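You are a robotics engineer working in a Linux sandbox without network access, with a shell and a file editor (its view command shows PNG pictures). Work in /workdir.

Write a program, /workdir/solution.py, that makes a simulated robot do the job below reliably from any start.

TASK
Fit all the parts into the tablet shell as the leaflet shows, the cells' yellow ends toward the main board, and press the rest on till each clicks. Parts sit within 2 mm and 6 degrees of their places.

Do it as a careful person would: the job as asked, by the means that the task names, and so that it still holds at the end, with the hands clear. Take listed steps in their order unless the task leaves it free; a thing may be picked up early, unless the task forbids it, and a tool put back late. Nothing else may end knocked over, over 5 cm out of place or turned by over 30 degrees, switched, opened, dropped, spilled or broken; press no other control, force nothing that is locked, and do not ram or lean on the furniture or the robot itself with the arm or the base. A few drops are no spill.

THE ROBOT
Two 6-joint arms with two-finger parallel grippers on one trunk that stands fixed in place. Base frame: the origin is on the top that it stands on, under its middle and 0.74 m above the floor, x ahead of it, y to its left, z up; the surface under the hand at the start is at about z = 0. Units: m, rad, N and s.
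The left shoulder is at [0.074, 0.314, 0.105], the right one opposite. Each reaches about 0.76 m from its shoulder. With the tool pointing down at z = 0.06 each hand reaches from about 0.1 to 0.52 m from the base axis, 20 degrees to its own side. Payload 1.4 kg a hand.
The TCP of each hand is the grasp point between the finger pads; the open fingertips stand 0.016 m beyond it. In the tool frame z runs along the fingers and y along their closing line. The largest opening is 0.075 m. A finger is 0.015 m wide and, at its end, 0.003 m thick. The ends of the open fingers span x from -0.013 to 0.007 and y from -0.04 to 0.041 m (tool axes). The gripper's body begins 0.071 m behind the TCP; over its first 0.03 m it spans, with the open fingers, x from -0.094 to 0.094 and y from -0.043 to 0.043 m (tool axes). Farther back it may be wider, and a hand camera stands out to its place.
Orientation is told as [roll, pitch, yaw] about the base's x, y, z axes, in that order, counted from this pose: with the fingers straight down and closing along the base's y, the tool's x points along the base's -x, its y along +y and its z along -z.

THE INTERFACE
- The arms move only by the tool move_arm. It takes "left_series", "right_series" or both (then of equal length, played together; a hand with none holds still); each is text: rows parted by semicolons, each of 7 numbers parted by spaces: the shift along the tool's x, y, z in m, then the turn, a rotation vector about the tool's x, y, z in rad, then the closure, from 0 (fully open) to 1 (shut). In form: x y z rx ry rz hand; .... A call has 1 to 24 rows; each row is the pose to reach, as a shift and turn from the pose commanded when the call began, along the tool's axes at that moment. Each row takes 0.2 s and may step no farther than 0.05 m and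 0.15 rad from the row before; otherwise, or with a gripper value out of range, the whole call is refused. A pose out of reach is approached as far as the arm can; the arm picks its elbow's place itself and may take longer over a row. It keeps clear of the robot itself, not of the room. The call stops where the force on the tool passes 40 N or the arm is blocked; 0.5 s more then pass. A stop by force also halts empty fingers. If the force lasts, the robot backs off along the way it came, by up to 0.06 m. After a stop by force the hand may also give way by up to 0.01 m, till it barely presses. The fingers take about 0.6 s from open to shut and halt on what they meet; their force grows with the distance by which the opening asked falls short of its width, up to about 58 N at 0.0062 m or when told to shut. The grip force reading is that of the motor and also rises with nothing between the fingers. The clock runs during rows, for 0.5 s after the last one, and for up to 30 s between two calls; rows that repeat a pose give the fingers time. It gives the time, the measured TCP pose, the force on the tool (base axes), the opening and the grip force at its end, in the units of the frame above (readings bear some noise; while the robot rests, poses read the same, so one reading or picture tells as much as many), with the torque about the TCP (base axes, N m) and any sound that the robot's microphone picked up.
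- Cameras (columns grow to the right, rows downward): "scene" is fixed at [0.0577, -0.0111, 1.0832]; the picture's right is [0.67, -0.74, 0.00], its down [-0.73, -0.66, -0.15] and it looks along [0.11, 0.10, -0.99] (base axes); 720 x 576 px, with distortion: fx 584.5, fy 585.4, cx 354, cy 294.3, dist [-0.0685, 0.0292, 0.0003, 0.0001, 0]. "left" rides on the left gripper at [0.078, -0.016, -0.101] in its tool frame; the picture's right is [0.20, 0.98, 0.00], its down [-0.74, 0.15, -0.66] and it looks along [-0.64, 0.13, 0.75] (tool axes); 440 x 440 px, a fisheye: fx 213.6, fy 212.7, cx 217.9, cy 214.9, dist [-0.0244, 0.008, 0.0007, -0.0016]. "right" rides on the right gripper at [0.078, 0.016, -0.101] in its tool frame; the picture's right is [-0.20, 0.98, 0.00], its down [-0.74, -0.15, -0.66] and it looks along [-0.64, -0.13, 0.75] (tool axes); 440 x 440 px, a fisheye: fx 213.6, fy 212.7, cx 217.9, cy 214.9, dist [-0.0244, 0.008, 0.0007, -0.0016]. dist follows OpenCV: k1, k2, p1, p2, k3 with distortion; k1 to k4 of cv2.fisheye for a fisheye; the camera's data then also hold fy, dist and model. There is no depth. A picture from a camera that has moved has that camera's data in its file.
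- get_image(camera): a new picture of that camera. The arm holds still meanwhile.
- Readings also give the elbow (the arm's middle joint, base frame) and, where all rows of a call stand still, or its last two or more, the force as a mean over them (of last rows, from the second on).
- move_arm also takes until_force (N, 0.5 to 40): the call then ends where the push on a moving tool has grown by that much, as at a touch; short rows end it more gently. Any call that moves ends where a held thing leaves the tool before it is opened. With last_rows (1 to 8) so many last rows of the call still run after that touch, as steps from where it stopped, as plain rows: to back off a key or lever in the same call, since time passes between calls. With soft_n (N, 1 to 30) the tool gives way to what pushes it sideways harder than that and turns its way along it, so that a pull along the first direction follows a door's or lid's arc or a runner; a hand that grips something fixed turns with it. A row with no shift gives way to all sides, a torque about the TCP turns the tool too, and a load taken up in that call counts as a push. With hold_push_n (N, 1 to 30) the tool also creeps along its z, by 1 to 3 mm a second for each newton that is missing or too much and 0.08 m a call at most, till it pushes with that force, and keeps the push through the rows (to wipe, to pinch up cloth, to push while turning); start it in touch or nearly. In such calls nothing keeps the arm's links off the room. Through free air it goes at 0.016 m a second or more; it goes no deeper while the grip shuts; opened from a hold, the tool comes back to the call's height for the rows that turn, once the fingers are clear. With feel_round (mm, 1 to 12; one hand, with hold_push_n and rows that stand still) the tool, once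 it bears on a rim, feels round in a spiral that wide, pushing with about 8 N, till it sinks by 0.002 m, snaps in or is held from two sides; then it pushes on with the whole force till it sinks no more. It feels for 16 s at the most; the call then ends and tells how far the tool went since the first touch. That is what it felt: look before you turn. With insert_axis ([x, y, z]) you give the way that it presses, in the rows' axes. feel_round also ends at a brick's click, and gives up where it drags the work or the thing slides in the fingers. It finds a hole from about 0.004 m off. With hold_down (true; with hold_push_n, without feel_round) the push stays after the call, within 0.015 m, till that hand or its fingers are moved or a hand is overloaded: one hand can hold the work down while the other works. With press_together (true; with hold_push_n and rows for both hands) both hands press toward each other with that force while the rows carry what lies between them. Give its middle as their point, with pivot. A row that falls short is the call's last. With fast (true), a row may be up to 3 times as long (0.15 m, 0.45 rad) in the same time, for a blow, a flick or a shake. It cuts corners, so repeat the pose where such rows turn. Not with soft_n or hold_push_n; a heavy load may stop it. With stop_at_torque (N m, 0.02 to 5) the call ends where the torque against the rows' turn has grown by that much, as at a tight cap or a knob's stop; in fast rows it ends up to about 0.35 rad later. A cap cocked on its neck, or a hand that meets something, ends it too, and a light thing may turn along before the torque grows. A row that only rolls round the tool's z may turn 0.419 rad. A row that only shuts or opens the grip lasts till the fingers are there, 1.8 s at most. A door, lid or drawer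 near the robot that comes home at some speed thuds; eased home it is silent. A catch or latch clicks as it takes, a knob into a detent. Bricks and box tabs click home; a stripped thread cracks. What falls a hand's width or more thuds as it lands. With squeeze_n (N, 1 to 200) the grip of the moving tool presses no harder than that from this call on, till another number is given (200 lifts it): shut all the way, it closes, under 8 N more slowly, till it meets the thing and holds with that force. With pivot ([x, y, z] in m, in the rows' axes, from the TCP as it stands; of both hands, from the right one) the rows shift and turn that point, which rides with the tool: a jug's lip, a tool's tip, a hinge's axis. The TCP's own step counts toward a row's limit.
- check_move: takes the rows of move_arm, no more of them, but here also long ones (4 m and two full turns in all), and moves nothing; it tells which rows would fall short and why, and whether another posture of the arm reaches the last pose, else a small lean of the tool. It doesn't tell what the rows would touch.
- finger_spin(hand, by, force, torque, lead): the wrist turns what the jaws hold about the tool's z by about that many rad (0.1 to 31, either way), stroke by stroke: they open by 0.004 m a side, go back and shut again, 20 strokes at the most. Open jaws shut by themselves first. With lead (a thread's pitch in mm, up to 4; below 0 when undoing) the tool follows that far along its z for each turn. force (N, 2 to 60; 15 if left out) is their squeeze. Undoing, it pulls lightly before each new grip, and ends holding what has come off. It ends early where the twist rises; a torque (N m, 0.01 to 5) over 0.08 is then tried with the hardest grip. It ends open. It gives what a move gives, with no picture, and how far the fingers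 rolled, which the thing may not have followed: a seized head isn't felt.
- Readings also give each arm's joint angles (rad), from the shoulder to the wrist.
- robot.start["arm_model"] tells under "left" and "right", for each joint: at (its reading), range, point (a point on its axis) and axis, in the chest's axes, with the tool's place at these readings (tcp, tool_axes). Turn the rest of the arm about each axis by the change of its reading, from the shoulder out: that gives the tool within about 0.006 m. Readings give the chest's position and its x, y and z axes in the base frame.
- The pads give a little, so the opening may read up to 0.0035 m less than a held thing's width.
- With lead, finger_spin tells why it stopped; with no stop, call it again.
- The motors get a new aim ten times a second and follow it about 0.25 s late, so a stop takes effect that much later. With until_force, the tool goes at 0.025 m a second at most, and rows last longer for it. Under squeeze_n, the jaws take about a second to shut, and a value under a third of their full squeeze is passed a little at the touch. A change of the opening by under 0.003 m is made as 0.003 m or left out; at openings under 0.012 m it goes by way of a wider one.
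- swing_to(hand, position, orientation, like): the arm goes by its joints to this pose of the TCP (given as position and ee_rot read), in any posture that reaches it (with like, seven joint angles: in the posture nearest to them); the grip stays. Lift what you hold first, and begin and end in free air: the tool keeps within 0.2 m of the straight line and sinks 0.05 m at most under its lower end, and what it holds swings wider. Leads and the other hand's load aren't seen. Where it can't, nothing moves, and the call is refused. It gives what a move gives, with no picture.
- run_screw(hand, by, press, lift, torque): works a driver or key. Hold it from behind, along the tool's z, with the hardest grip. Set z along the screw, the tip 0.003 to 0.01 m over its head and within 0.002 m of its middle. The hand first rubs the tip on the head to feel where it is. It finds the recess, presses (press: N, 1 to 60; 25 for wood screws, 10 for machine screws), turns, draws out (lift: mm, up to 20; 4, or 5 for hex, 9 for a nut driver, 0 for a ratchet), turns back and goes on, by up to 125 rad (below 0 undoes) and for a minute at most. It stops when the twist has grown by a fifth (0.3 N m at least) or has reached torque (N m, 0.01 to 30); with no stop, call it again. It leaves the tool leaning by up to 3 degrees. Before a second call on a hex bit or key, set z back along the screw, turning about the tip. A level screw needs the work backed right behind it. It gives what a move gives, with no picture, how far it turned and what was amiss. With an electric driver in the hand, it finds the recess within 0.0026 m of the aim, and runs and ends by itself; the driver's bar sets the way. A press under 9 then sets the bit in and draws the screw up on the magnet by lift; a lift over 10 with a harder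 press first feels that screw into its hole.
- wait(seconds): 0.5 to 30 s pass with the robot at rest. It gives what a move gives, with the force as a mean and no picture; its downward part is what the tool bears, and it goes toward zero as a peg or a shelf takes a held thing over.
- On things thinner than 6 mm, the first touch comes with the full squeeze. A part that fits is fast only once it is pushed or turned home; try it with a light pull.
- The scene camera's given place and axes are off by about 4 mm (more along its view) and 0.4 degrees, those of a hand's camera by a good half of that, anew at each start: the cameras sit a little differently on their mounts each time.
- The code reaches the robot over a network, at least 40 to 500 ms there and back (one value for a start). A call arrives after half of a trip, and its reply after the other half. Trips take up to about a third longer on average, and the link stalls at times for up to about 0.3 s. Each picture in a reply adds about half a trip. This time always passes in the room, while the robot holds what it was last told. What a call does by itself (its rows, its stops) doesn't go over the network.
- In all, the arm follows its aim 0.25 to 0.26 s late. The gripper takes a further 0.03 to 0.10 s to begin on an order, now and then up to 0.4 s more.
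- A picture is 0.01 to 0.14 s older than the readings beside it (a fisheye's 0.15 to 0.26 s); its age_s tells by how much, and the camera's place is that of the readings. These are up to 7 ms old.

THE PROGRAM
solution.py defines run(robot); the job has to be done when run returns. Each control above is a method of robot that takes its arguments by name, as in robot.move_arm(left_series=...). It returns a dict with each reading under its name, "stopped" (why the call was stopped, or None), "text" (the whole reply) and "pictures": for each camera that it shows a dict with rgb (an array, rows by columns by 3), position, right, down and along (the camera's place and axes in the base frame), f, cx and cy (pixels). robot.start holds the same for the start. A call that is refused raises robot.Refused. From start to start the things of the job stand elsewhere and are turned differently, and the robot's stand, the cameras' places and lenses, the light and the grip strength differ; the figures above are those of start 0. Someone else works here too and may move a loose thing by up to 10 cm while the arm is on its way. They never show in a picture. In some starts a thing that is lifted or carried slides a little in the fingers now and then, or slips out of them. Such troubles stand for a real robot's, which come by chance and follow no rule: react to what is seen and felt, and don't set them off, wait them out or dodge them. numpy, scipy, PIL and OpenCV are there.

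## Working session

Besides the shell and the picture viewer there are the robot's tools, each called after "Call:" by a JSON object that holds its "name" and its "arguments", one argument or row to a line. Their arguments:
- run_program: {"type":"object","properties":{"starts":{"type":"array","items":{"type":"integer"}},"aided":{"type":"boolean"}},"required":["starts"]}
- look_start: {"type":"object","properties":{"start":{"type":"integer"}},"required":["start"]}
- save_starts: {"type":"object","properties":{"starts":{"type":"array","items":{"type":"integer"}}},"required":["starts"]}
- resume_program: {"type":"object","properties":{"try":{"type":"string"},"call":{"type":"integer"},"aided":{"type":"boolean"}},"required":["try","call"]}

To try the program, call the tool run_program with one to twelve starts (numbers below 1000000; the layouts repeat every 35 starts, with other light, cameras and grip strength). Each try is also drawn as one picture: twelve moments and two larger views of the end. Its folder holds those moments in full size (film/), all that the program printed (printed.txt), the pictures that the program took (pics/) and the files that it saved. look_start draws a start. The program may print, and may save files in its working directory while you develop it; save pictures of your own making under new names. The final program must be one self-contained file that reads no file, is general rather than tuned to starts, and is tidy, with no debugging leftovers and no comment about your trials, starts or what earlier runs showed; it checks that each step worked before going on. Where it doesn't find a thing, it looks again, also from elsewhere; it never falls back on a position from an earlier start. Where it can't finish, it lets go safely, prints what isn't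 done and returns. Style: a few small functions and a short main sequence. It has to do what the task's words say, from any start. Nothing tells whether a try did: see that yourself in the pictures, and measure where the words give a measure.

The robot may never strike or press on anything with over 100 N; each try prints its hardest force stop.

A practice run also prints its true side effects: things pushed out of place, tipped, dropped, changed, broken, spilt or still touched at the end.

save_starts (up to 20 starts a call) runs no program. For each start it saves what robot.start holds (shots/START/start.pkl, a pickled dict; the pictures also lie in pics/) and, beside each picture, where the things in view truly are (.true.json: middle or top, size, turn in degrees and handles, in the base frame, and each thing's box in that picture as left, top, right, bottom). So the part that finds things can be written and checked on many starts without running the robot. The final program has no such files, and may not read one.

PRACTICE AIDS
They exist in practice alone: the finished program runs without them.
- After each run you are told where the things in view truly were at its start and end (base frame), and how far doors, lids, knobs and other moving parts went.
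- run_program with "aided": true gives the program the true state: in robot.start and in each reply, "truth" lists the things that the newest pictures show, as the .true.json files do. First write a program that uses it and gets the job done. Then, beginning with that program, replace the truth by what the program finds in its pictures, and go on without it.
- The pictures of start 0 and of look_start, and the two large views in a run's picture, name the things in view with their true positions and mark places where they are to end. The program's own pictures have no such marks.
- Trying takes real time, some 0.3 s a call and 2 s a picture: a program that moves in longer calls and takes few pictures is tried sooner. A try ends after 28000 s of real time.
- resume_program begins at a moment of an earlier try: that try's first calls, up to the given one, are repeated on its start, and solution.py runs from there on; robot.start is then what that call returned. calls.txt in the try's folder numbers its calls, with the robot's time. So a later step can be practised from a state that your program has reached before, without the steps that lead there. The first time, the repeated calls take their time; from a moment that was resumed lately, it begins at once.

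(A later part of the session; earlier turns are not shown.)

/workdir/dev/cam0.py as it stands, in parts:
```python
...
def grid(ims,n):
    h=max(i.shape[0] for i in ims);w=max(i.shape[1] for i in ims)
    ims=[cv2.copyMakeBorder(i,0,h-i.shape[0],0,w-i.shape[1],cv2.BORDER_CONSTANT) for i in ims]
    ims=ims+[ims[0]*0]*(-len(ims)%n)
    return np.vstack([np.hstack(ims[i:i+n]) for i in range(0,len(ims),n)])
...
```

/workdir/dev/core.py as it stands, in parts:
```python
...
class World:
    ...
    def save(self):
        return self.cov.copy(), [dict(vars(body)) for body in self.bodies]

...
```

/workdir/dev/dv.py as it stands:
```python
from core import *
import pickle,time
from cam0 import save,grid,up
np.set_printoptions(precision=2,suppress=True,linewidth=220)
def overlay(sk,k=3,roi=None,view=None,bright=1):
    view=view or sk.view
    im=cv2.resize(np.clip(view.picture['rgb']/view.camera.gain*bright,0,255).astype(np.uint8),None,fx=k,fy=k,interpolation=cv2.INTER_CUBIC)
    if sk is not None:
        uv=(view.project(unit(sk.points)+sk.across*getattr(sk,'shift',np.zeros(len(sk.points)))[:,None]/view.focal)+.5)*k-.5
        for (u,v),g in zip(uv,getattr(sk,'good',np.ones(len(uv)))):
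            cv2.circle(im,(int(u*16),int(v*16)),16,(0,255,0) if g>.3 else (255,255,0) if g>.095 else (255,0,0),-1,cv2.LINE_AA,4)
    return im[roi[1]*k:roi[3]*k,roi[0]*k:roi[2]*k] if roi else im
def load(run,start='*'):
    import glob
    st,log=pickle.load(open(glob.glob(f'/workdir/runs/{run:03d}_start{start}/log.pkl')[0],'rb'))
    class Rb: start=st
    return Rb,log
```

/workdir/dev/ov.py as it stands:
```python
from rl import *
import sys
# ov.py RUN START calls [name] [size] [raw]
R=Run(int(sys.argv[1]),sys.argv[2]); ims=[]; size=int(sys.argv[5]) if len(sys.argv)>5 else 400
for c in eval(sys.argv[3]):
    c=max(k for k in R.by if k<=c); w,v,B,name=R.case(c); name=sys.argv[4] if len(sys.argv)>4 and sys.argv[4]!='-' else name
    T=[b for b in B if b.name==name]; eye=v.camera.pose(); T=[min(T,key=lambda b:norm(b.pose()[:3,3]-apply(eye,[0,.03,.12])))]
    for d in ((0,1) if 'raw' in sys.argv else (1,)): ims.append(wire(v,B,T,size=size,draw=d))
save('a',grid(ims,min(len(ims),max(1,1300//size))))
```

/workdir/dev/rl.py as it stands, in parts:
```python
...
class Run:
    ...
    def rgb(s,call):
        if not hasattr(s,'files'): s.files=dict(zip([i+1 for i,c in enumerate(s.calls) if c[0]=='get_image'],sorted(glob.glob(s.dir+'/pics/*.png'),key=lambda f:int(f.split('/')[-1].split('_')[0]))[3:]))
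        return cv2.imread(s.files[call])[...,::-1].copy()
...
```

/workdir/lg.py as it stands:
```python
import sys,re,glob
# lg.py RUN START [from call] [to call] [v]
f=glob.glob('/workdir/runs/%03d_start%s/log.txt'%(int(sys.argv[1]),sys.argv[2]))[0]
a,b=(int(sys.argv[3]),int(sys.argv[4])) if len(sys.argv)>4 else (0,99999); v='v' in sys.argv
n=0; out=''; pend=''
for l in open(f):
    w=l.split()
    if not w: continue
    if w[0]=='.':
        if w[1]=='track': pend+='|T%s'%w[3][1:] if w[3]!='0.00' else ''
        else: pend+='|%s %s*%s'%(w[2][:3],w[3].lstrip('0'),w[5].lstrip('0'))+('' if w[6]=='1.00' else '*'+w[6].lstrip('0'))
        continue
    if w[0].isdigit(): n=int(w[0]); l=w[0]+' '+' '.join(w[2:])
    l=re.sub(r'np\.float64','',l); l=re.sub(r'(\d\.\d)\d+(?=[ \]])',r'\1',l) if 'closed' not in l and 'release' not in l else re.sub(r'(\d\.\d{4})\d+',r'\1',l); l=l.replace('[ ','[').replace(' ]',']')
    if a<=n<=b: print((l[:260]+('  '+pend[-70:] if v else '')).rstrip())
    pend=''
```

```bash
cd /workdir && python3 lg.py 22 78 | grep -v miss | cut -c1-170 | tail -100; ls runs/022_start78 runs/022_start78/film; cat dev/cal2.py dev/t30.py dev/setd.py
```

```text
594 drop [0.0 0.3 3.3 -1.5 2.6 4.3]
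597 laid [0.3 -0.0 0.2 -0.0 -6.3 -2.5]
598 DONE cell [0.1 -0.0 -0.0 0.0 -0.2 -2.0]
598 PART longcan 0
598 plan 1.4 right [0. 0. -0. 0. 0. 1.5] ((1.0), (0.0), (0.0)) [-24. 54. 22.]
609 closed 0.0294 [0. 0.58 0.16] plan z -2.5 [0.2 1.1 -0.6]
611 in hand [0.89 0.16 2.67 -26.79 19.52 -1570.71] release 0.0041 0.76
615 drop [0.2 0.0 4.0 -8.2 -3.4 0.2]
618 laid [-0.4 0.9 0.9 -20.8 -6.1 2.7]
625 press (0, 0) 13 [1. -0.7 11.] ['snap']
628 DONE longcan [-0.0 0.1 0.0 -0.3 0.1 -1.5]
628 PART shortcan 0
628 plan 1.3 right [0. 0. -0. 0. 0. 0.] ((0.0), (0.0), (0.0)) [22. 54. 22.]
639 closed 0.0154 [0.61 0. 0.29] plan z -2.5 [0.2 -0.6 -0.4]
641 in hand [1.13 -0.4 3.04 -3.91 9.45 2.99] release 0.0044 0.73
645 drop [0.3 -0.4 3.7 -1.4 -2.6 0.7]
648 laid [-1.2 -0.5 -0.0 0.8 7.6 7.5]
657 press (0, 0) 13 [-0.9 -0.2 9.3] []
658 press (0, 0) 22 [-2.4 -1.9 20.3] []
659 press (0, 0) 30 [-5.4 -3.2 29.6] []
660 press (0, 0) 30 [-6. -3.4 29.8] []
670 press (0, 0) 13 [0.6 -0.5 12.3] []
671 press (0, 0) 22 [-2.6 -2.4 20.2] []
672 press (0, 0) 30 [-4.6 -2.7 29.] []
673 press (0, 0) 30 [-4.8 -3.4 31.] []
676 PART shortcan 1
676 plan 2.4 right [0. 0. -0. 0. 0. 0.] ((0.0), (0.0), (0.0)) [22. 54. 22.]
687 closed 0.0151 [0.36 0. 0.35] plan z -0.3 [-0.6 0.1 -1.5]
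689 in hand [0.86 -0.23 0.78 0.39 15.96 0.64] release 0.0033 0.67
693 drop [0.1 -0.4 3.0 -2.0 -5.2 2.4]
696 laid [0.6 0.1 1.3 -2.5 -0.4 38.7]
707 press (0, 0) 13 [-1.1 -1.1 12.3] ['snap']
710 DONE shortcan [-0.0 0.0 0.0 -0.0 -0.0 3.4]
710 PART longrib 0
710 plan 1.1 right [0. 0. -0. 0. 0. 1.5] ((1.0), (0.0), (0.0)) [0. -13.3 23.]
723 closed 0.0092 [0. 0.44 0.57] plan z -3.5 [0. 0.7 -1.3]
725 in hand [0.73 -0.22 4.14 5.8 -3.96 -1564.94] release 0.0033 0.51
733 drop [0.2 0.3 3.9 1.7 -1.0 -0.6]
736 laid [0.0 0.8 0.8 1.9 2.5 -4.3]
743 press (0, 0) 13 [-0.3 0.2 12.9] ['snap']
746 DONE longrib [-0.0 0.3 0.0 -0.7 0.0 -2.7]
746 PART shortrib 0
746 plan 1.1 right [0. 0. -0. 0. 0. 1.5] ((1.0), (0.0), (0.0)) [-40. 25.5 23.]
757 closed 0.0114 [0. 0.38 -0.15] plan z -3.5 [-0.3 0.4 -1.1]
759 in hand [1.02 -0.08 3.8 11.41 -11.2 -1564.] release 0.0047 0.36
765 drop [0.0 0.1 4.2 1.2 -0.9 -0.4]
768 laid [0.0 -0.0 1.1 13.7 0.2 -15.9]
775 press (0, 11) 13 [1.7 -0.5 12.6] []
776 press (0, 11) 22 [-1.2 -1.3 21.2] ['snap']
779 DONE shortrib [0.0 0.0 0.0 0.4 0.0 -2.9]
779 PART shortrib 0
779 plan 1.1 right [0. 0. -0. 0. 0. 1.5] ((1.0), (0.0), (0.0)) [40. 25.5 23.]
790 closed 0.0112 [0. 0.2 0.13] plan z -3.5 [-0.4 0.9 -1.1]
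792 in hand [0.93 -0.09 4.01 6.18 -15.34 -1568.82] release 0.0050 0.35
796 drop [-0.1 0.4 5.1 8.8 1.6 3.3]
799 laid [0.4 -0.0 1.0 16.6 -1.0 9.3]
806 press (0, 11) 13 [0.6 -0.2 13.2] []
807 press (0, 11) 22 [-1.9 0.3 20.6] []
808 press (0, 11) 30 [-2.2 0. 28.3] []
809 press (0, 11) 30 [-3.2 0.1 29.1] []
812 PART shortrib 1
812 plan 1.1 right [0. 0. -0. 0. 0. 1.5] ((1.0), (0.0), (0.0)) [40. 25.5 23.]
823 closed 0.0097 [0. 0.39 -0.59] plan z -2.5 [0.6 -0.4 -1.4]
825 in hand [0.51 -0.31 1.9 -17.17 20.32 -1569.42] release 0.0033 0.49
829 drop [-0.1 -0.2 2.7 -0.3 3.1 1.7]
832 laid [0.1 -0.1 1.2 5.3 1.9 20.7]
839 press (0, 11) 13 [1. -0.2 11.5] []
840 press (0, 11) 22 [-0.3 0. 20.6] []
841 press (0, 11) 30 [-2.8 -0.4 28.] []
842 press (0, 11) 30 [-4.2 -0.9 29.5] []
845 PART shortrib 2
845 plan 1.2 right [0. 0. -0. 0. 0. 1.5] ((1.0), (0.0), (0.0)) [40. 25.5 23.]
856 closed 0.0109 [0. 0.27 -0.31] plan z -2.8 [-2.2 -0.4 -0.8]
858 in hand [0.12 -0.04 2.43 2.64 6.54 -1570.25] release 0.0033 0.35
862 drop [0.4 -0.3 3.1 -4.6 6.7 -6.6]
865 laid [0.3 0.1 1.4 11.6 -2.1 -29.2]
872 press (0, 11) 13 [1.3 0.6 13.4] []
873 press (0, 11) 22 [-1. -1. 20.2] []
874 press (0, 11) 30 [-2.2 -1.1 28.6] []
875 press (0, 11) 30 [-3.1 -1.4 29.2] []
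878 PART shortrib 3
878 plan 1.1 right [0. 0. -0. 0. 0. 1.5] ((1.0), (0.0), (0.0)) [40. 25.5 23.]
891 closed 0.0089 [0. 0.4 -0.96] plan z -2.8 [0. 0.4 -1.5]
893 in hand [0.93 -0.05 1.95 -24.64 18.62 -1569.43] release 0.0033 0.46
897 drop [0.3 0.1 3.3 -2.6 -5.1 0.0]
900 laid [-0.0 -0.0 1.1 10.7 1.9 -45.1]
907 press (0, 11) 13 [0.4 1.1 13.2] []
908 press (0, 11) 22 [-1. 0.6 21.] []
909 press (0, 11) 30 [-2.2 0.2 28.8] []
910 press (0, 11) 30 [-3.4 0.4 30.2] []
914 DONE shortrib [0.0 -0.0 0.0 0.3 0.0 -9.7]
914 PART spreader 0
914 plan 2.4 right [0.0 0. -0. 0. 0. 0.] ((0.0), (0.4), (0.0)) [0. 54. 24.]
925 closed 0.0175 [0.18 0. 0.01] plan z -3.5 [-0.5 -0.8 -0.8]
927 in hand [-16.33 -0.25 3.72 -0.99 -8.3 1.86] release 0.0052 0.73
931 drop [-0.3 -0.3 5.2 -7.2 0.0 0.]
934 laid [-0.7 -0.7 1.3 -2.4 -0.0 -14.2]
941 press (0, 0) 13 [0.2 -0.9 12.6] ['snap']
944 DONE spreader [-0.1 -0. -0.0 0.0 -0.2 -7.7]
945 END cpu 81.202053796
runs/022_start78:
calls.txt
film
film.png
log.pkl
log.txt
pics
printed.txt
solution.py

runs/022_start78/film:
00_0s.png
01_38s.png
02_80s.png
03_114s.png
04_181s.png
05_253s.png
06_387s.png
07_536s.png
08_662s.png
09_774s.png
10_953s.png
11_1064s.png
from rl import *
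from cal import calibrate
def make(D):
    M={k:part_shape(k,D) for k in SIZE}; M.update(shell=shell_shape(D),trayL=tray_shape('trayL',D),trayR=tray_shape('trayR',D)); return M
def group(R,stand,kinds,most=16,skip=(),seated_z=0.02,bad=()):
    """frames of one run that show resting parts of these kinds on one stand"""
    w=World(); S=Body(w,None,np.eye(4),[0]*6,SHAPES[stand]); S.kind=stand; P={}; cases=[]; cand=[]
    nominal=[(k,flat(*np.array(s)*MM)) for k in SEATS for s in SEATS[k]] if stand=='shell' else [(k,flat(x*MM,y*MM,D['ped']*MM,np.radians(a))) for k,x,y,a in stands()[stand]]
    tracks={f[1].get('call'):f for f in R.fits if f[0]=='track'}
    for c,f in R.by.items():
        if f[1]['model']!='fisheye' or c not in tracks or tracks[c][5][0]<.6 or c in skip: continue
        st=[b for b in f[6] if b[0]==stand]
        if not st: continue
        cam=inv(st[0][2])@f[3]; ok=[]
        for n,slot,pose,parent,local in f[6]:
            if parent==stand:
                m=[(norm(twist(inv(T)@local)[:3]*(1,1,1.5)),i) for i,(k,T) in enumerate(nominal) if k==n]
                if m and min(m)[0]<.0025 and (n,round(nominal[min(m)[1]][1][0,3]*1e3)) not in bad: ok.append((slot,n,min(m)[1]))
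        near=[o for o in ok if o[1] in kinds and norm(nominal[o[2]][1][:3,3]-cam[:3,3])<.17 and (inv(cam)@nominal[o[2]][1])[2,3]>.05]
        if near: cand.append((c,f,cam,ok,st[0][2]))
    for j in np.unique(np.linspace(0,len(cand)-1,min(most,len(cand))).astype(int)) if cand else []:
        c,f,cam,ok,sp=cand[j]; C=Camera(w,None,cam,[2,2,2,15,15,15]); C.gain=f[2]; C.prior=cam; B=[S]; W=[S]; k=-1
        for n,slot,pose,parent,local in f[6]:
            o=[o for o in ok if o[0]==slot]
            if o:
                i=o[0][2]
                if i not in P:
                    T=nominal[i][1]; free=stand=='shell' and T[2,3]>.02
                    P[i]=Body(w,S,T,[.25,.25,1 if free else seated_z,3 if free else .1,3 if free else .1,8],SHAPES[n]); P[i].kind=n; P[i].prior=T
                B.append(P[i]); W.append(P[i])
            elif n!=stand:
                b=Body.__new__(Body); b.parent=C; b.local=inv(f[3])@pose; b.solids=finger_shape(k) if n=='finger' else SHAPES[n]; B.append(b)
                if n=='finger': k=1
        cases.append((View({**f[1],'rgb':R.rgb(c)},C),B,W))
    w.P=P
    return w,cases
from cal2 import *
Rs=[Run(13,s) for s in (43,36)]
G=[group(Rs[0],'shell',['cell','charger','board'],14,bad=[('cell',40)]),group(Rs[1],'shell',['cell','large','motor','charger'],30,skip=range(236,246),bad=[('cell',-40)])]
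G+=[group(R,t,list(SIZE),10) for R in Rs for t in('trayL','trayR')]
print([len(g[1]) for g in G]); G=[g for g in G if g[1]]
free='ce_h ce_lw ce_l0 ce_y0 ce_y1 ce_yw ce_wy ce_wh lc_h lc_H lc_d sc_h sc_H sc_d mo_h mo_d ch_t ch_bx ch_bw ch_bh ch_bz ch_uw ch_uh ch_uy ch_uz ch_cy ch_cw ch_ch ch_cz mb_t mb_cy mb_cz mb_cw mb_ch mb_fz mb_fw mb_fy mb_gw mb_gh sp_h can_h tr tz'.split()
calibrate(D,free,make,G,5); from setd import setd; setd(D,free)
ims=[]
for g,names in ((G[1],('cell','large','motor','charger')),(G[2],('large','small')),(G[4],('large','small'))):
    for n in names:
        c=[(norm(b.pose()[:3,3]-v.camera.pose()[:3,3]),i,b) for i,(v,B,W) in enumerate(g[1]) for b in W if b.kind==n and (sk:=Sketch(v,B)).trace([b]) and len(sk.points)>25]
        if c: _,i,b=min(c,key=lambda c:c[0]); v,B,W=g[1][i]; ims.append(wire(v,B,[b],size=320,pad=8,bright=1.3))
save('a',grid(ims,4))
import re,sys
def setd(D,keys):
    s=open('/workdir/src/p2_shapes.py').read()
    for k in keys:
        s,n=re.subn(r'(?<![\w.])%s=-?[\d.]+'%k,'%s=%g'%(k,round(D[k],2)),s,1); assert n==1,k
    open('/workdir/src/p2_shapes.py','w').write(s)
```

```bash
cd /workdir && python3 lg.py 22 71 270 306 v | cut -c1-200; echo ----; python3 lg.py 22 78 0 594 | grep -v miss | grep -v late| cut -c1-140 | awk 'NR<75'; cd dev; rm -f ../v/a.png; python3 ov.py 22 71 "[276,281,287,298,304]" longrib 420 raw
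```

```text
270 miss [-0.8 -0.8 1.2 3.4 -0.5 0.5] 0.54  |T.93|lon .65*.82*.81|lon .67*.83*.81|lon .69*.83*.81
272 miss [-0.0 -0.8 -0.2 2.5 -3.4 -0.9] 0.64  |T.93|lon .77*.84*.87|lon .73*.83*.82|lon .78*.83*.83
274 miss [0.5 -0.5 -0.1 -3.2 -1.4 -1.8] 0.68  |T.93|lon .78*.87*.94
276 miss [0.6 -0.3 -0.1 -1.0 0.1 4.0] 0.61  |T.93|lon .75*.82*.94|lon .73*.82*.94|lon .75*.82*.94
278 miss [0.4 -0.3 -0.1 -1.0 -0.4 0.4] 0.69  |T.93|lon .80*.87*.93
278 drop [0.4 -0.3 3.1 -1.0 -0.4 0.4]
281 laid [1.9 -1.3 1.1 5.8 -3.1 -15.4]  |T.93|lon .38*.11*.84|lon .26*.00*.22
287 miss [0.1 0.1 -0.9 0.2 1.9 -1.7] 0.00  |T.91|lon .25*.03*.68|T.90|lon .23*.01*.34
293 miss [0.5 -1.3 0.5 0.6 5.7 3.4] 0.01  |T.92|lon .18*.05|T.91|lon .15*.07*.03
299 miss [-0.4 0.0 0.0 -0.1 2.2 0.6] 0.00  |T.92|lon .14*.00*.00|T.92|lon .36*.00*.00
299 PART longrib 1
299 plan 4.7 left [0. 0.0 -0. -0.0 0.0 1.5] ((1.0), (0.4), (0.0)) [0. -13.3 23.]
304 shifted [2.8 27.3 -0.7 41.7 63.6 17.9]  |T.94|lon .33*.10*.49|lon .72*1.00*.87
304 plan 3.4 left [0. 0.0 -0. 0. 0. 1.5] ((1.0), (0.4), (0.0)) [0. -13.3 23.]
----
7 found shell score 0.9 [315.9 -213.1 0.0] -92.47290139279139
8 scene [312.0 -211.2 0.0] -89.76983948023637
10 found trayL score 0.8 [328.2 30.1 -0.0] -93.18848624599137
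10 found trayR score 0.8 [315.1 -454.1 -0.1] -89.8008411581465
13 found cell score 0.8 [300.6 221.5 3.4] -40.90175053248795
16 found board score 0.8 [302.1 -656.9 -0.4] 53.37737581745372
17 found cell score 0.8 [98.2 91.7 0.1] -119.17181325958991
17 PART board 0
17 plan 3.8 right [0.0 0. -0. 0. 0.1 0.] ((0.0), (0.4), (0.0)) [0. 48. 19.3]
36 ! move_arm ['stopped in row 4 (right hand): the held thing left the tool; the commanded pose is now the measured one']
37 closed 0.0 [-0.37 0. -1.66] plan z -0.8 [0.4 -0.5 0.2]
39 PART board 1
39 plan 2.6 right [0. 0. -0. 0. 0.2 0.] ((0.0), (0.0), (1.0)) [0. 48. 19.3]
60 PART board 2
60 plan 3.3 right [0. 0. -0. 0. 0.1 0.] ((0.0), (0.0), (0.0)) [0. 48. 19.3]
88 PART board 3
88 plan 4.5 right [0.0 0. -0. 0. 0.2 0.] ((0.0), (0.4), (1.0)) [0. 48. 19.3]
108 ! move_arm ['stopped in row 4 (right hand): the held thing left the tool; the commanded pose is now the measured one']
109 closed 0.0 [1.53 0. -2.07] plan z -0.4 [0.8 -0.1 -0.4]
111 PART board 4
111 plan 4.5 right [0. 0. -0. 0. 0.2 0.] ((0.0), (0.0), (1.0)) [0. 48. 19.3]
137 ! move_arm ['stopped in row 4 (right hand): the held thing left the tool; the commanded pose is now the measured one']
138 closed 0.0 [0.38 0. -2.46] plan z -0.9 [-0.7 -1.2 0.6]
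140 PART board 5
140 plan 4.6 right [0. 0. -0. 0. 0.1 0.] ((0.0), (0.0), (0.0)) [0. 48. 19.3]
167 PART board 6
167 plan 4.6 right [0.0 0. -0. 0. 0. 0.] ((0.0), (0.4), (0.0)) [0. 48. 19.3]
190 PART board 7
190 plan 4.9 right [-0.0 0. 0. 0. 0.3 0.] ((0.0), (-0.4), (1.0)) [0. 48. 19.3]
218 ! move_arm ['stopped in row 4 (right hand): the held thing left the tool; the commanded pose is now the measured one']
219 closed 0.0 [0.04 0. -1.56] plan z 0.2 [0.2 0.8 0.]
221 PART board 8
221 plan 4.8 right [0.0 -0. -0. 0.4 -0. 3.1] ((2.0), (-0.4), (0.0)) [0. 48. 19.3]
248 PART board 9
248 plan 5.2 right [0. 0. -0. 0.6 -0. 3.0] ((2.0), (0.0), (0.0)) [0. 48. 19.3]
250 ! check_move ['right hand would fall short: row 8, 9, 10 (row 8: joint 6 at its end (1 is at the shoulder); short by 0.0 m and 3.1 rad; 
250 plan 5.7 right [0.0 0. -0. 0. 0.2 0.] ((0.0), (0.4), (1.0)) [0. 48. 19.3]
251 ! check_move ['right hand would fall short: row 7, 8 (row 7: joint 6 at its end (1 is at the shoulder); short by 0.0 m and 2.3 rad; anot
251 plan 5.7 right [0. 0. -0. 0.4 -0. 3.1] ((2.0), (0.0), (0.0)) [0. 48. 19.3]
253 ! check_move ['right hand would fall short: row 8, 9, 10 (row 8: joint 6 at its end (1 is at the shoulder); short by 0.0 m and 3.1 rad; 
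253 plan 6.0 right [0. 0. -0. 0. 0.1 0.] ((0.0), (0.0), (0.0)) [0. 48. 19.3]
254 ! check_move ['right hand would fall short: row 8, 9 (row 8: joint 6 at its end (1 is at the shoulder); short by 0.0 m and 2.3 rad; anot
254 plan 6.0 right [0.0 0. -0. 0. 0. 0.] ((0.0), (0.4), (0.0)) [0. 48. 19.3]
255 ! check_move ['right hand would fall short: row 8, 9 (row 8: joint 6 at its end (1 is at the shoulder); short by 0.0 m and 2.3 rad; anot
255 plan 6.3 right [-0.0 0. -0. 0. 0.3 0.] ((0.0), (-0.4), (1.0)) [0. 48. 19.3]
256 ! check_move ['right hand would fall short: row 8, 9 (row 8: joint 6 at its end (1 is at the shoulder); short by 0.0 m and 2.2 rad; anot
256 plan 6.5 right [0. 0. -0. 0.3 -0. 3.1] ((2.0), (0.0), (0.0)) [0. 48. 19.3]
258 ! check_move ['right hand would fall short: row 8, 9, 10 (row 8: joint 6 at its end (1 is at the shoulder); short by 0.0 m and 3.1 rad; 
258 plan 6.5 right [0. 0. 0. 0.7 -0. 3.0] ((2.0), (0.0), (0.0)) [0. 48. 19.3]
260 ! check_move ['right hand would fall short: row 6, 7, 8 (row 6: joint 6 at its end (1 is at the shoulder); short by 0.0 m and 3.1 rad; a
260 plan 6.7 right [0.0 0. -0. 0. 0.3 0.] ((0.0), (0.4), (1.0)) [0. 48. 19.3]
261 ! check_move ['right hand would fall short: row 7, 8 (row 7: joint 6 at its end (1 is at the shoulder); short by 0.0 m and 2.3 rad; anot
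261 plan 7.0 right [-0.0 0. -0. 0. 0.2 0.] ((0.0), (-0.4), (1.0)) [0. 48. 19.3]
262 ! check_move ['right hand would fall short: row 8, 9 (row 8: joint 6 at its end (1 is at the shoulder); short by 0.0 m and 2.2 rad; anot
262 plan 7.4 right [0. 0. -0. 0.1 -0. 3.1] ((2.0), (0.0), (0.0)) [0. 48. 19.3]
264 ! check_move ['right hand would fall short: row 8, 9, 10 (row 8: joint 6 at its end (1 is at the shoulder); short by 0.0 m and 3.1 rad; 
264 plan 8.0 right [-0.0 0. -0. 0. 0. 0.] ((0.0), (-0.4), (0.0)) [0. 48. 19.3]
265 ! check_move ['right hand would fall short: row 8, 9 (row 8: joint 6 at its end (1 is at the shoulder); short by 0.0 m and 2.2 rad; anot
265 plan 8.2 right [0.0 0. -0. 0. -0.1 0.] ((0.0), (0.4), (0.0)) [0. 48. 19.3]
266 ! check_move ['right hand would fall short: row 8, 9 (row 8: joint 6 at its end (1 is at the shoulder); short by 0.0 m and 2.3 rad; anot
266 plan 8.4 right [0. 0. -0. 0.6 -0. 3.0] ((2.0), (0.0), (0.0)) [-60. -151.4 0.]
268 ! check_move ['right hand would fall short: row 8 (row 8: joint 6 at its end (1 is at the shoulder); short by 0.0 m and 3.4 rad; another
289 PART board 10
289 plan 9.6 right [0.0 -0. -0. 0. 0. 3.1] ((2.0), (-0.4), (0.0)) [0. 48. 19.3]
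291 ! check_move ['right hand would fall short: row 8, 9, 10 (row 8: joint 6 at its end (1 is at the shoulder); short by 0.0 m and 3.2 rad; 
291 plan 9.8 right [0.0 -0. 0. 0.4 -0. 3.1] ((2.0), (-0.4), (0.0)) [-120. -151.4 0.]
293 ! check_move ['right hand would fall short: row 7 (row 7: joint 6 at its end (1 is at the shoulder); short by 0.0 m and 3.5 rad; another
314 ! move_arm ['stopped in row 4 (right hand): the held thing left the tool; the commanded pose is now the measured one']
315 closed 0.0 [0.51 -0. -1.65] plan z 0.4 [-0.1 0. 0.3]
317 PART board 11
317 plan 10.1 right [0. 0. 0. 0.6 -0. 3.0] ((2.0), (0.0), (0.0)) [-60. -151.4 0.]
319 ! check_move ['right hand would fall short: row 8 (row 8: joint 6 at its end (1 is at the shoulder); short by 0.0 m and 3.4 rad; another
340 closed 0.0312 [-0.06 0. -2.47] plan z 0.1 [-0.7 -0.2 -1.8]
344 in hand [-1.69 -0.2 -2.34 -641.49 -5.88 -3059.99] release 0.0033 0.32
```

View /workdir/v/a.png

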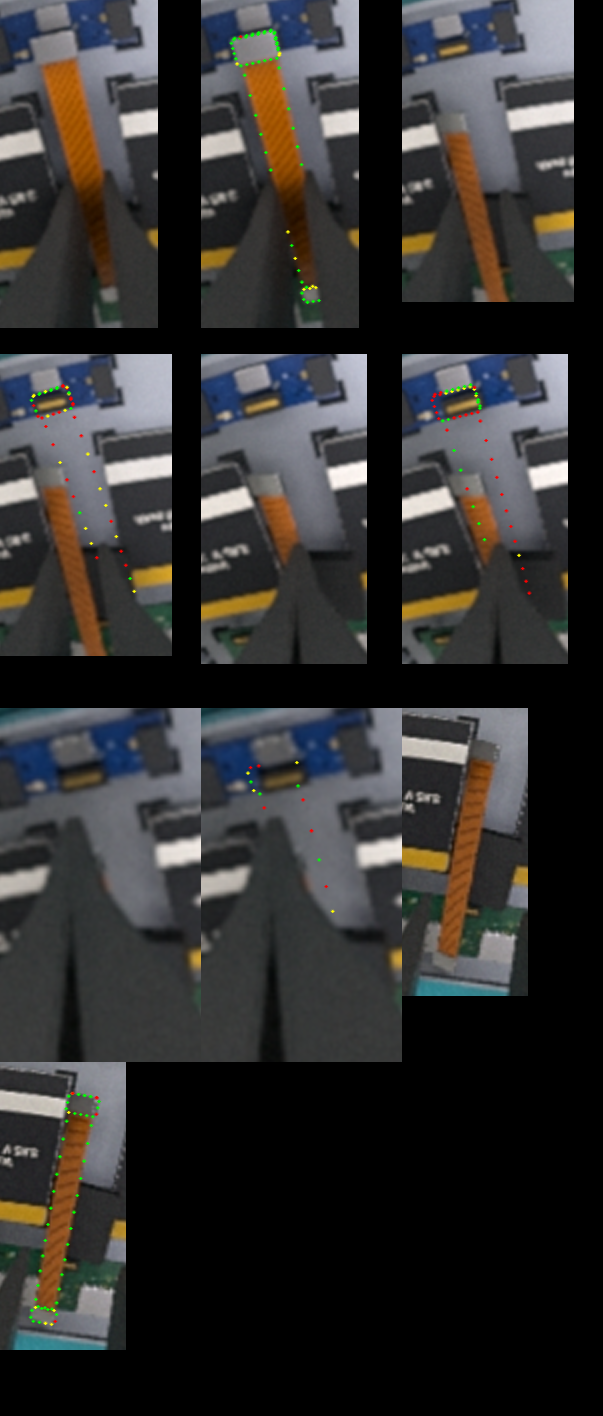

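```bash
cd /workdir/dev && cat > t50.py <<'E'
from rl import *
import sys
R=Run(int(sys.argv[1]),sys.argv[2]); key=sys.argv[5]
for c in range(int(sys.argv[3]),int(sys.argv[4])+1):
    n,k,r=R.calls[c-1]
    if isinstance(r,str): print(c,n,r[:80]); continue
    side='left' if 'left_series' in k or k.get('camera')=='left' or k.get('hand')=='left' else 'right'
    t=[(x.get('middle') or x.get('top'),x.get('turn')) for x in r.get('truth',[]) if key in x['name']]
    print(c,n,side,r.get('t'),r.get(side+'_position'),r.get(side+'_grip_width'),r.get(side+'_contact_force'),[l for l in r['text'].split('\n') if 'heard' in l],t)
E
python3 - <<'E'
from rl import *
R=Run(22,71); print(R.calls[277][2]['truth'][:3]); print([t['name'] for t in R.calls[277][2]['truth']])
E
python3 t50.py 22 71 276 284 'long ribbon'
```

```text
[{'name': 'battery cell', 'centre': [0.301, 0.03, 0.02], 'size': [0.055, 0.066, 0.005], 'yaw': -90.0, 'tilt': 0, 'foot_top_z': [0.018, 0.022]}, {'name': 'battery cell', 'centre': [0.301, -0.05, 0.02], 'size': [0.055, 0.066, 0.005], 'yaw': -90.0, 'tilt': 0, 'foot_top_z': [0.018, 0.022]}, {'name': 'main board', 'centre': [0.363, -0.01, 0.021], 'size': [0.104, 0.032, 0.003], 'yaw': -90.0, 'tilt': 0, 'foot_top_z': [0.019, 0.023]}]
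['battery cell', 'battery cell', 'main board', 'short ribbon', 'short ribbon', 'speaker box', 'speaker box', 'speaker box', 'speaker box', 'large camera', 'small camera', 'vibration motor', 'charging board', 'long ribbon', 'long shield can', 'short shield can']
276 get_image right None None None None [] [(None, None)]
277 move_arm right 307.4 [0.308, -0.0194, 0.0413] 0.0092 [-2.4, -1.2, 0.4] [] [(None, None)]
278 get_image right None None None None [] [(None, None)]
279 move_arm right 309.2 [0.3078, -0.0201, 0.0416] 0.0142 [-1.4, -0.4, -0.4] [] [(None, None)]
280 move_arm right 310.1 [0.3079, -0.0201, 0.0634] 0.0142 [-1.0, -0.3, -0.1] [] [(None, None)]
281 get_image right None None None None [] [(None, None)]
282 check_move right None None None None [] [(None, None)]
283 move_arm right 311.9 [0.3098, -0.0217, 0.0603] 0.0 [2.3, 1.6, 0.3] [] [(None, None)]
284 move_arm right 312.9 [0.3097, -0.0217, 0.0602] 0.0 [1.7, 1.5, 0.5] [] [(None, None)]
```

```bash
cd /workdir/dev && sed -i "s/t=\[(x.get('middle') or x.get('top'),x.get('turn'))/t=[(x['centre'],x['yaw'],x['tilt'],x['foot_top_z'])/" t50.py && python3 t50.py 22 71 274 290 'long ribbon' | grep get_im; python3 - <<'E'
from rl import *
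R=Run(22,71)
ims=[R.rgb(c) for c in (278,281)]
ims=[cv2.resize(i[60:380,80:380],None,None,2,2,cv2.INTER_CUBIC) for i in ims]
save('a',np.hstack(ims))
E
```

```text
274 get_image right None None None None [] [([0.301, -0.01, 0.028], -90.0, 1, [0.026, 0.029])]
276 get_image right None None None None [] [([0.301, -0.01, 0.028], -90.0, 0, [0.026, 0.029])]
278 get_image right None None None None [] [([0.301, -0.01, 0.028], -90.0, 0, [0.026, 0.029])]
281 get_image right None None None None [] [([0.328, -0.017, 0.024], -88.0, 27, [0.017, 0.031])]
285 get_image right None None None None [] [([0.328, -0.017, 0.024], -88.0, 27, [0.017, 0.031])]
287 get_image right None None None None [] [([0.328, -0.017, 0.024], -88.0, 27, [0.017, 0.031])]
```

View /workdir/v/a.png

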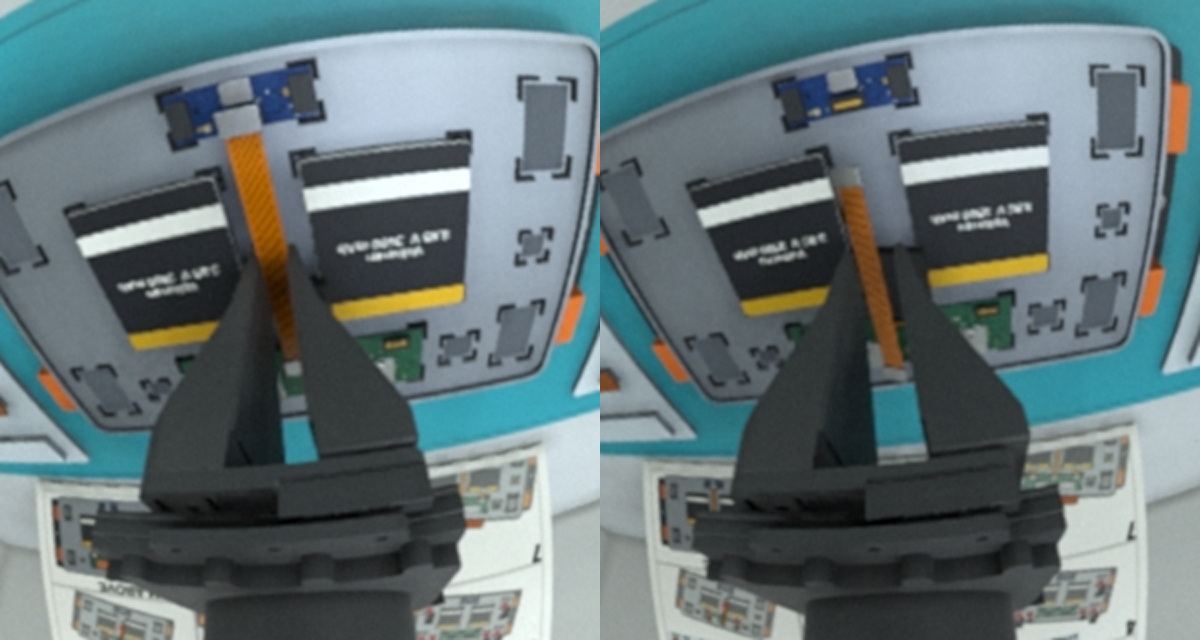

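```bash
cd /workdir/dev && python3 - <<'E'
from rl import *
R=Run(22,78); last={}
for c,(n,k,r) in enumerate(R.calls,1):
    if c<598 or isinstance(r,str): continue
    h=[l for l in r['text'].split('\n') if 'heard' in l]
    if h: print(c,n,h)
    for key in ('short shield can','long shield can'):
        t=[(x['centre'],x['yaw'],x['tilt'],x['foot_top_z']) for x in r.get('truth',[]) if key in x['name']]
        if t and t!=last.get(key) and t[0][0][2]<.027: print(c,key,t); last[key]=t
    t=[(x['centre'],x['yaw'],x['tilt'],x['foot_top_z']) for x in r.get('truth',[]) if 'short ribbon' in x['name'] and x['centre'][1]>-.3 and x['centre'][2]<.027]
    if t and t!=last.get('r'): print(c,'rib',t); last['r']=t
E
python3 ../lg.py 22 78 900 945 | grep -v miss; rm -f ../v/a.png; python3 - <<'E'
from rl import *
R=Run(22,78)
ims=[R.rgb(c) for c in (648,696,799,900,914,944)]
ims=[cv2.resize(i[110:330,110:330],None,None,2,2,cv2.INTER_CUBIC) for i in ims]
save('a',grid(ims,3))
E
```

```text
598 short shield can [([0.303, -0.396, 0.013], -90.0, 0, [0.012, 0.014])]
598 long shield can [([0.303, -0.456, 0.013], -90.0, 0, [0.012, 0.014])]
608 long shield can [([0.303, -0.457, 0.013], -90.0, 0, [0.012, 0.014])]
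616 long shield can [([0.369, -0.186, 0.024], -90.0, 0, [0.023, 0.025])]
625 move_arm ['heard: snap']
625 long shield can [([0.369, -0.186, 0.022], -90.0, 0, [0.022, 0.023])]
626 long shield can [([0.369, -0.186, 0.023], -90.0, 0, [0.022, 0.023])]
638 short shield can [([0.302, -0.396, 0.013], -89.0, 0, [0.012, 0.014])]
646 short shield can [([0.369, -0.23, 0.024], -90.0, 0, [0.023, 0.025])]
657 short shield can [([0.369, -0.229, 0.022], -90.0, 0, [0.021, 0.023])]
660 short shield can [([0.37, -0.229, 0.022], -90.0, 0, [0.021, 0.023])]
662 short shield can [([0.37, -0.229, 0.022], -90.0, 0, [0.022, 0.023])]
670 short shield can [([0.37, -0.229, 0.022], -90.0, 0, [0.021, 0.023])]
673 long shield can [([0.369, -0.186, 0.023], -90.0, 0, [0.022, 0.024])]
674 long shield can [([0.369, -0.186, 0.023], -90.0, 0, [0.022, 0.023])]
675 short shield can [([0.37, -0.229, 0.022], -90.0, 0, [0.022, 0.023])]
686 short shield can [([0.369, -0.229, 0.022], -89.0, 0, [0.022, 0.023])]
694 short shield can [([0.369, -0.232, 0.024], -89.0, 0, [0.023, 0.025])]
695 short shield can [([0.369, -0.232, 0.024], -70.0, 0, [0.023, 0.025])]
707 move_arm ['heard: snap']
707 short shield can [([0.369, -0.232, 0.022], -70.0, 0, [0.022, 0.023])]
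708 short shield can [([0.369, -0.232, 0.023], -70.0, 0, [0.022, 0.023])]
743 move_arm ['heard: snap']
766 rib [([0.34, -0.17, 0.025], -91.0, 0, [0.024, 0.026])]
775 long shield can [([0.369, -0.186, 0.022], -90.0, 0, [0.022, 0.023])]
775 rib [([0.34, -0.17, 0.025], -90.0, 4, [0.022, 0.027])]
776 move_arm ['heard: snap']
776 short shield can [([0.369, -0.232, 0.023], -70.0, 0, [0.022, 0.024])]
776 rib [([0.341, -0.17, 0.024], -90.0, 4, [0.022, 0.026])]
777 short shield can [([0.369, -0.232, 0.023], -70.0, 0, [0.022, 0.023])]
777 long shield can [([0.369, -0.186, 0.023], -90.0, 0, [0.022, 0.023])]
777 rib [([0.34, -0.17, 0.024], -90.0, 0, [0.023, 0.025])]
797 rib [([0.34, -0.25, 0.025], -89.0, 0, [0.024, 0.026]), ([0.34, -0.17, 0.024], -90.0, 0, [0.023, 0.025])]
806 short shield can [([0.369, -0.232, 0.022], -70.0, 0, [0.022, 0.023])]
806 long shield can [([0.369, -0.186, 0.023], -90.0, 0, [0.022, 0.024])]
806 rib [([0.34, -0.25, 0.025], -90.0, 4, [0.022, 0.027]), ([0.34, -0.17, 0.024], -90.0, 0, [0.023, 0.025])]
809 rib [([0.34, -0.25, 0.024], -90.0, 4, [0.022, 0.027]), ([0.34, -0.17, 0.024], -90.0, 0, [0.023, 0.025])]
810 short shield can [([0.369, -0.232, 0.023], -70.0, 0, [0.022, 0.023])]
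810 long shield can [([0.369, -0.186, 0.023], -90.0, 0, [0.022, 0.023])]
810 rib [([0.34, -0.25, 0.025], -90.0, 7, [0.022, 0.028]), ([0.34, -0.17, 0.024], -90.0, 0, [0.023, 0.025])]
811 rib [([0.34, -0.25, 0.025], -91.0, 0, [0.024, 0.026]), ([0.34, -0.17, 0.024], -90.0, 0, [0.023, 0.025])]
822 rib [([0.34, -0.25, 0.025], -91.0, 3, [0.023, 0.027]), ([0.34, -0.17, 0.024], -90.0, 0, [0.023, 0.025])]
823 rib [([0.34, -0.17, 0.024], -90.0, 0, [0.023, 0.025])]
830 rib [([0.34, -0.25, 0.025], -88.0, 0, [0.024, 0.026]), ([0.34, -0.17, 0.024], -90.0, 0, [0.023, 0.025])]
839 short shield can [([0.369, -0.232, 0.022], -70.0, 0, [0.022, 0.023])]
839 long shield can [([0.369, -0.186, 0.023], -90.0, 0, [0.022, 0.024])]
839 rib [([0.34, -0.25, 0.025], -88.0, 5, [0.022, 0.027]), ([0.34, -0.17, 0.024], -90.0, 0, [0.023, 0.025])]
840 rib [([0.34, -0.25, 0.025], -88.0, 4, [0.022, 0.027]), ([0.34, -0.17, 0.024], -90.0, 0, [0.023, 0.025])]
843 short shield can [([0.369, -0.232, 0.023], -70.0, 0, [0.022, 0.023])]
843 long shield can [([0.369, -0.186, 0.023], -90.0, 0, [0.022, 0.023])]
843 rib [([0.34, -0.25, 0.025], -88.0, 7, [0.022, 0.028]), ([0.34, -0.17, 0.024], -90.0, 0, [0.023, 0.025])]
844 rib [([0.34, -0.25, 0.025], -88.0, 0, [0.024, 0.026]), ([0.34, -0.17, 0.024], -90.0, 0, [0.023, 0.025])]
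856 rib [([0.34, -0.17, 0.024], -90.0, 0, [0.023, 0.025])]
861 rib [([0.34, -0.25, 0.026], -90.0, 1, [0.025, 0.028]), ([0.34, -0.17, 0.024], -90.0, 0, [0.023, 0.025])]
863 rib [([0.341, -0.25, 0.025], -92.0, 0, [0.024, 0.026]), ([0.34, -0.17, 0.024], -90.0, 0, [0.023, 0.025])]
872 short shield can [([0.369, -0.232, 0.022], -70.0, 0, [0.022, 0.023])]
872 long shield can [([0.369, -0.186, 0.023], -90.0, 0, [0.022, 0.024])]
872 rib [([0.34, -0.25, 0.025], -92.0, 5, [0.022, 0.027]), ([0.34, -0.17, 0.024], -90.0, 0, [0.023, 0.025])]
873 rib [([0.34, -0.25, 0.025], -92.0, 4, [0.022, 0.027]), ([0.34, -0.17, 0.024], -90.0, 0, [0.023, 0.025])]
875 rib [([0.34, -0.25, 0.024], -92.0, 4, [0.022, 0.027]), ([0.34, -0.17, 0.024], -90.0, 0, [0.023, 0.025])]
876 short shield can [([0.369, -0.232, 0.023], -70.0, 0, [0.022, 0.023])]
876 long shield can [([0.369, -0.186, 0.023], -90.0, 0, [0.022, 0.023])]
876 rib [([0.34, -0.25, 0.025], -93.0, 6, [0.022, 0.028]), ([0.34, -0.17, 0.024], -90.0, 0, [0.023, 0.025])]
877 rib [([0.34, -0.25, 0.025], -94.0, 0, [0.024, 0.026]), ([0.34, -0.17, 0.024], -90.0, 0, [0.023, 0.025])]
890 rib [([0.34, -0.25, 0.025], -93.0, 4, [0.023, 0.028]), ([0.34, -0.17, 0.024], -90.0, 0, [0.023, 0.025])]
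891 rib [([0.34, -0.17, 0.024], -90.0, 0, [0.023, 0.025])]
898 rib [([0.34, -0.25, 0.025], -93.0, 0, [0.024, 0.026]), ([0.34, -0.17, 0.024], -90.0, 0, [0.023, 0.025])]
907 short shield can [([0.369, -0.232, 0.022], -70.0, 0, [0.022, 0.023])]
907 long shield can [([0.369, -0.186, 0.023], -90.0, 0, [0.022, 0.024])]
907 rib [([0.34, -0.25, 0.025], -93.0, 5, [0.022, 0.027]), ([0.34, -0.17, 0.024], -90.0, 0, [0.023, 0.025])]
908 rib [([0.34, -0.25, 0.025], -93.0, 4, [0.022, 0.027]), ([0.34, -0.17, 0.024], -90.0, 0, [0.023, 0.025])]
910 rib [([0.34, -0.25, 0.024], -93.0, 3, [0.022, 0.027]), ([0.34, -0.17, 0.024], -90.0, 0, [0.023, 0.025])]
911 move_arm ['heard: snap']
911 short shield can [([0.369, -0.232, 0.023], -70.0, 0, [0.022, 0.023])]
911 long shield can [([0.369, -0.186, 0.023], -90.0, 0, [0.022, 0.023])]
911 rib [([0.34, -0.25, 0.024], -93.0, 0, [0.022, 0.025]), ([0.34, -0.17, 0.024], -90.0, 0, [0.023, 0.025])]
912 rib [([0.34, -0.25, 0.024], -93.0, 0, [0.023, 0.025]), ([0.34, -0.17, 0.024], -90.0, 0, [0.023, 0.025])]
941 move_arm ['heard: snap']
900 laid [-0.0 -0.0 1.1 10.7 1.9 -45.1]
907 press (0, 11) 13 [0.4 1.1 13.2] []
908 press (0, 11) 22 [-1. 0.6 21.] []
909 press (0, 11) 30 [-2.2 0.2 28.8] []
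910 press (0, 11) 30 [-3.4 0.4 30.2] []
914 DONE shortrib [0.0 -0.0 0.0 0.3 0.0 -9.7]
914 PART spreader 0
914 plan 2.4 right [0.0 0. -0. 0. 0. 0.] ((0.0), (0.4), (0.0)) [0. 54. 24.]
925 closed 0.0175 [0.18 0. 0.01] plan z -3.5 [-0.5 -0.8 -0.8]
927 in hand [-16.33 -0.25 3.72 -0.99 -8.3 1.86] release 0.0052 0.73
931 drop [-0.3 -0.3 5.2 -7.2 0.0 0.]
934 laid [-0.7 -0.7 1.3 -2.4 -0.0 -14.2]
941 press (0, 0) 13 [0.2 -0.9 12.6] ['snap']
944 DONE spreader [-0.1 -0. -0.0 0.0 -0.2 -7.7]
945 END cpu 81.202053796
```

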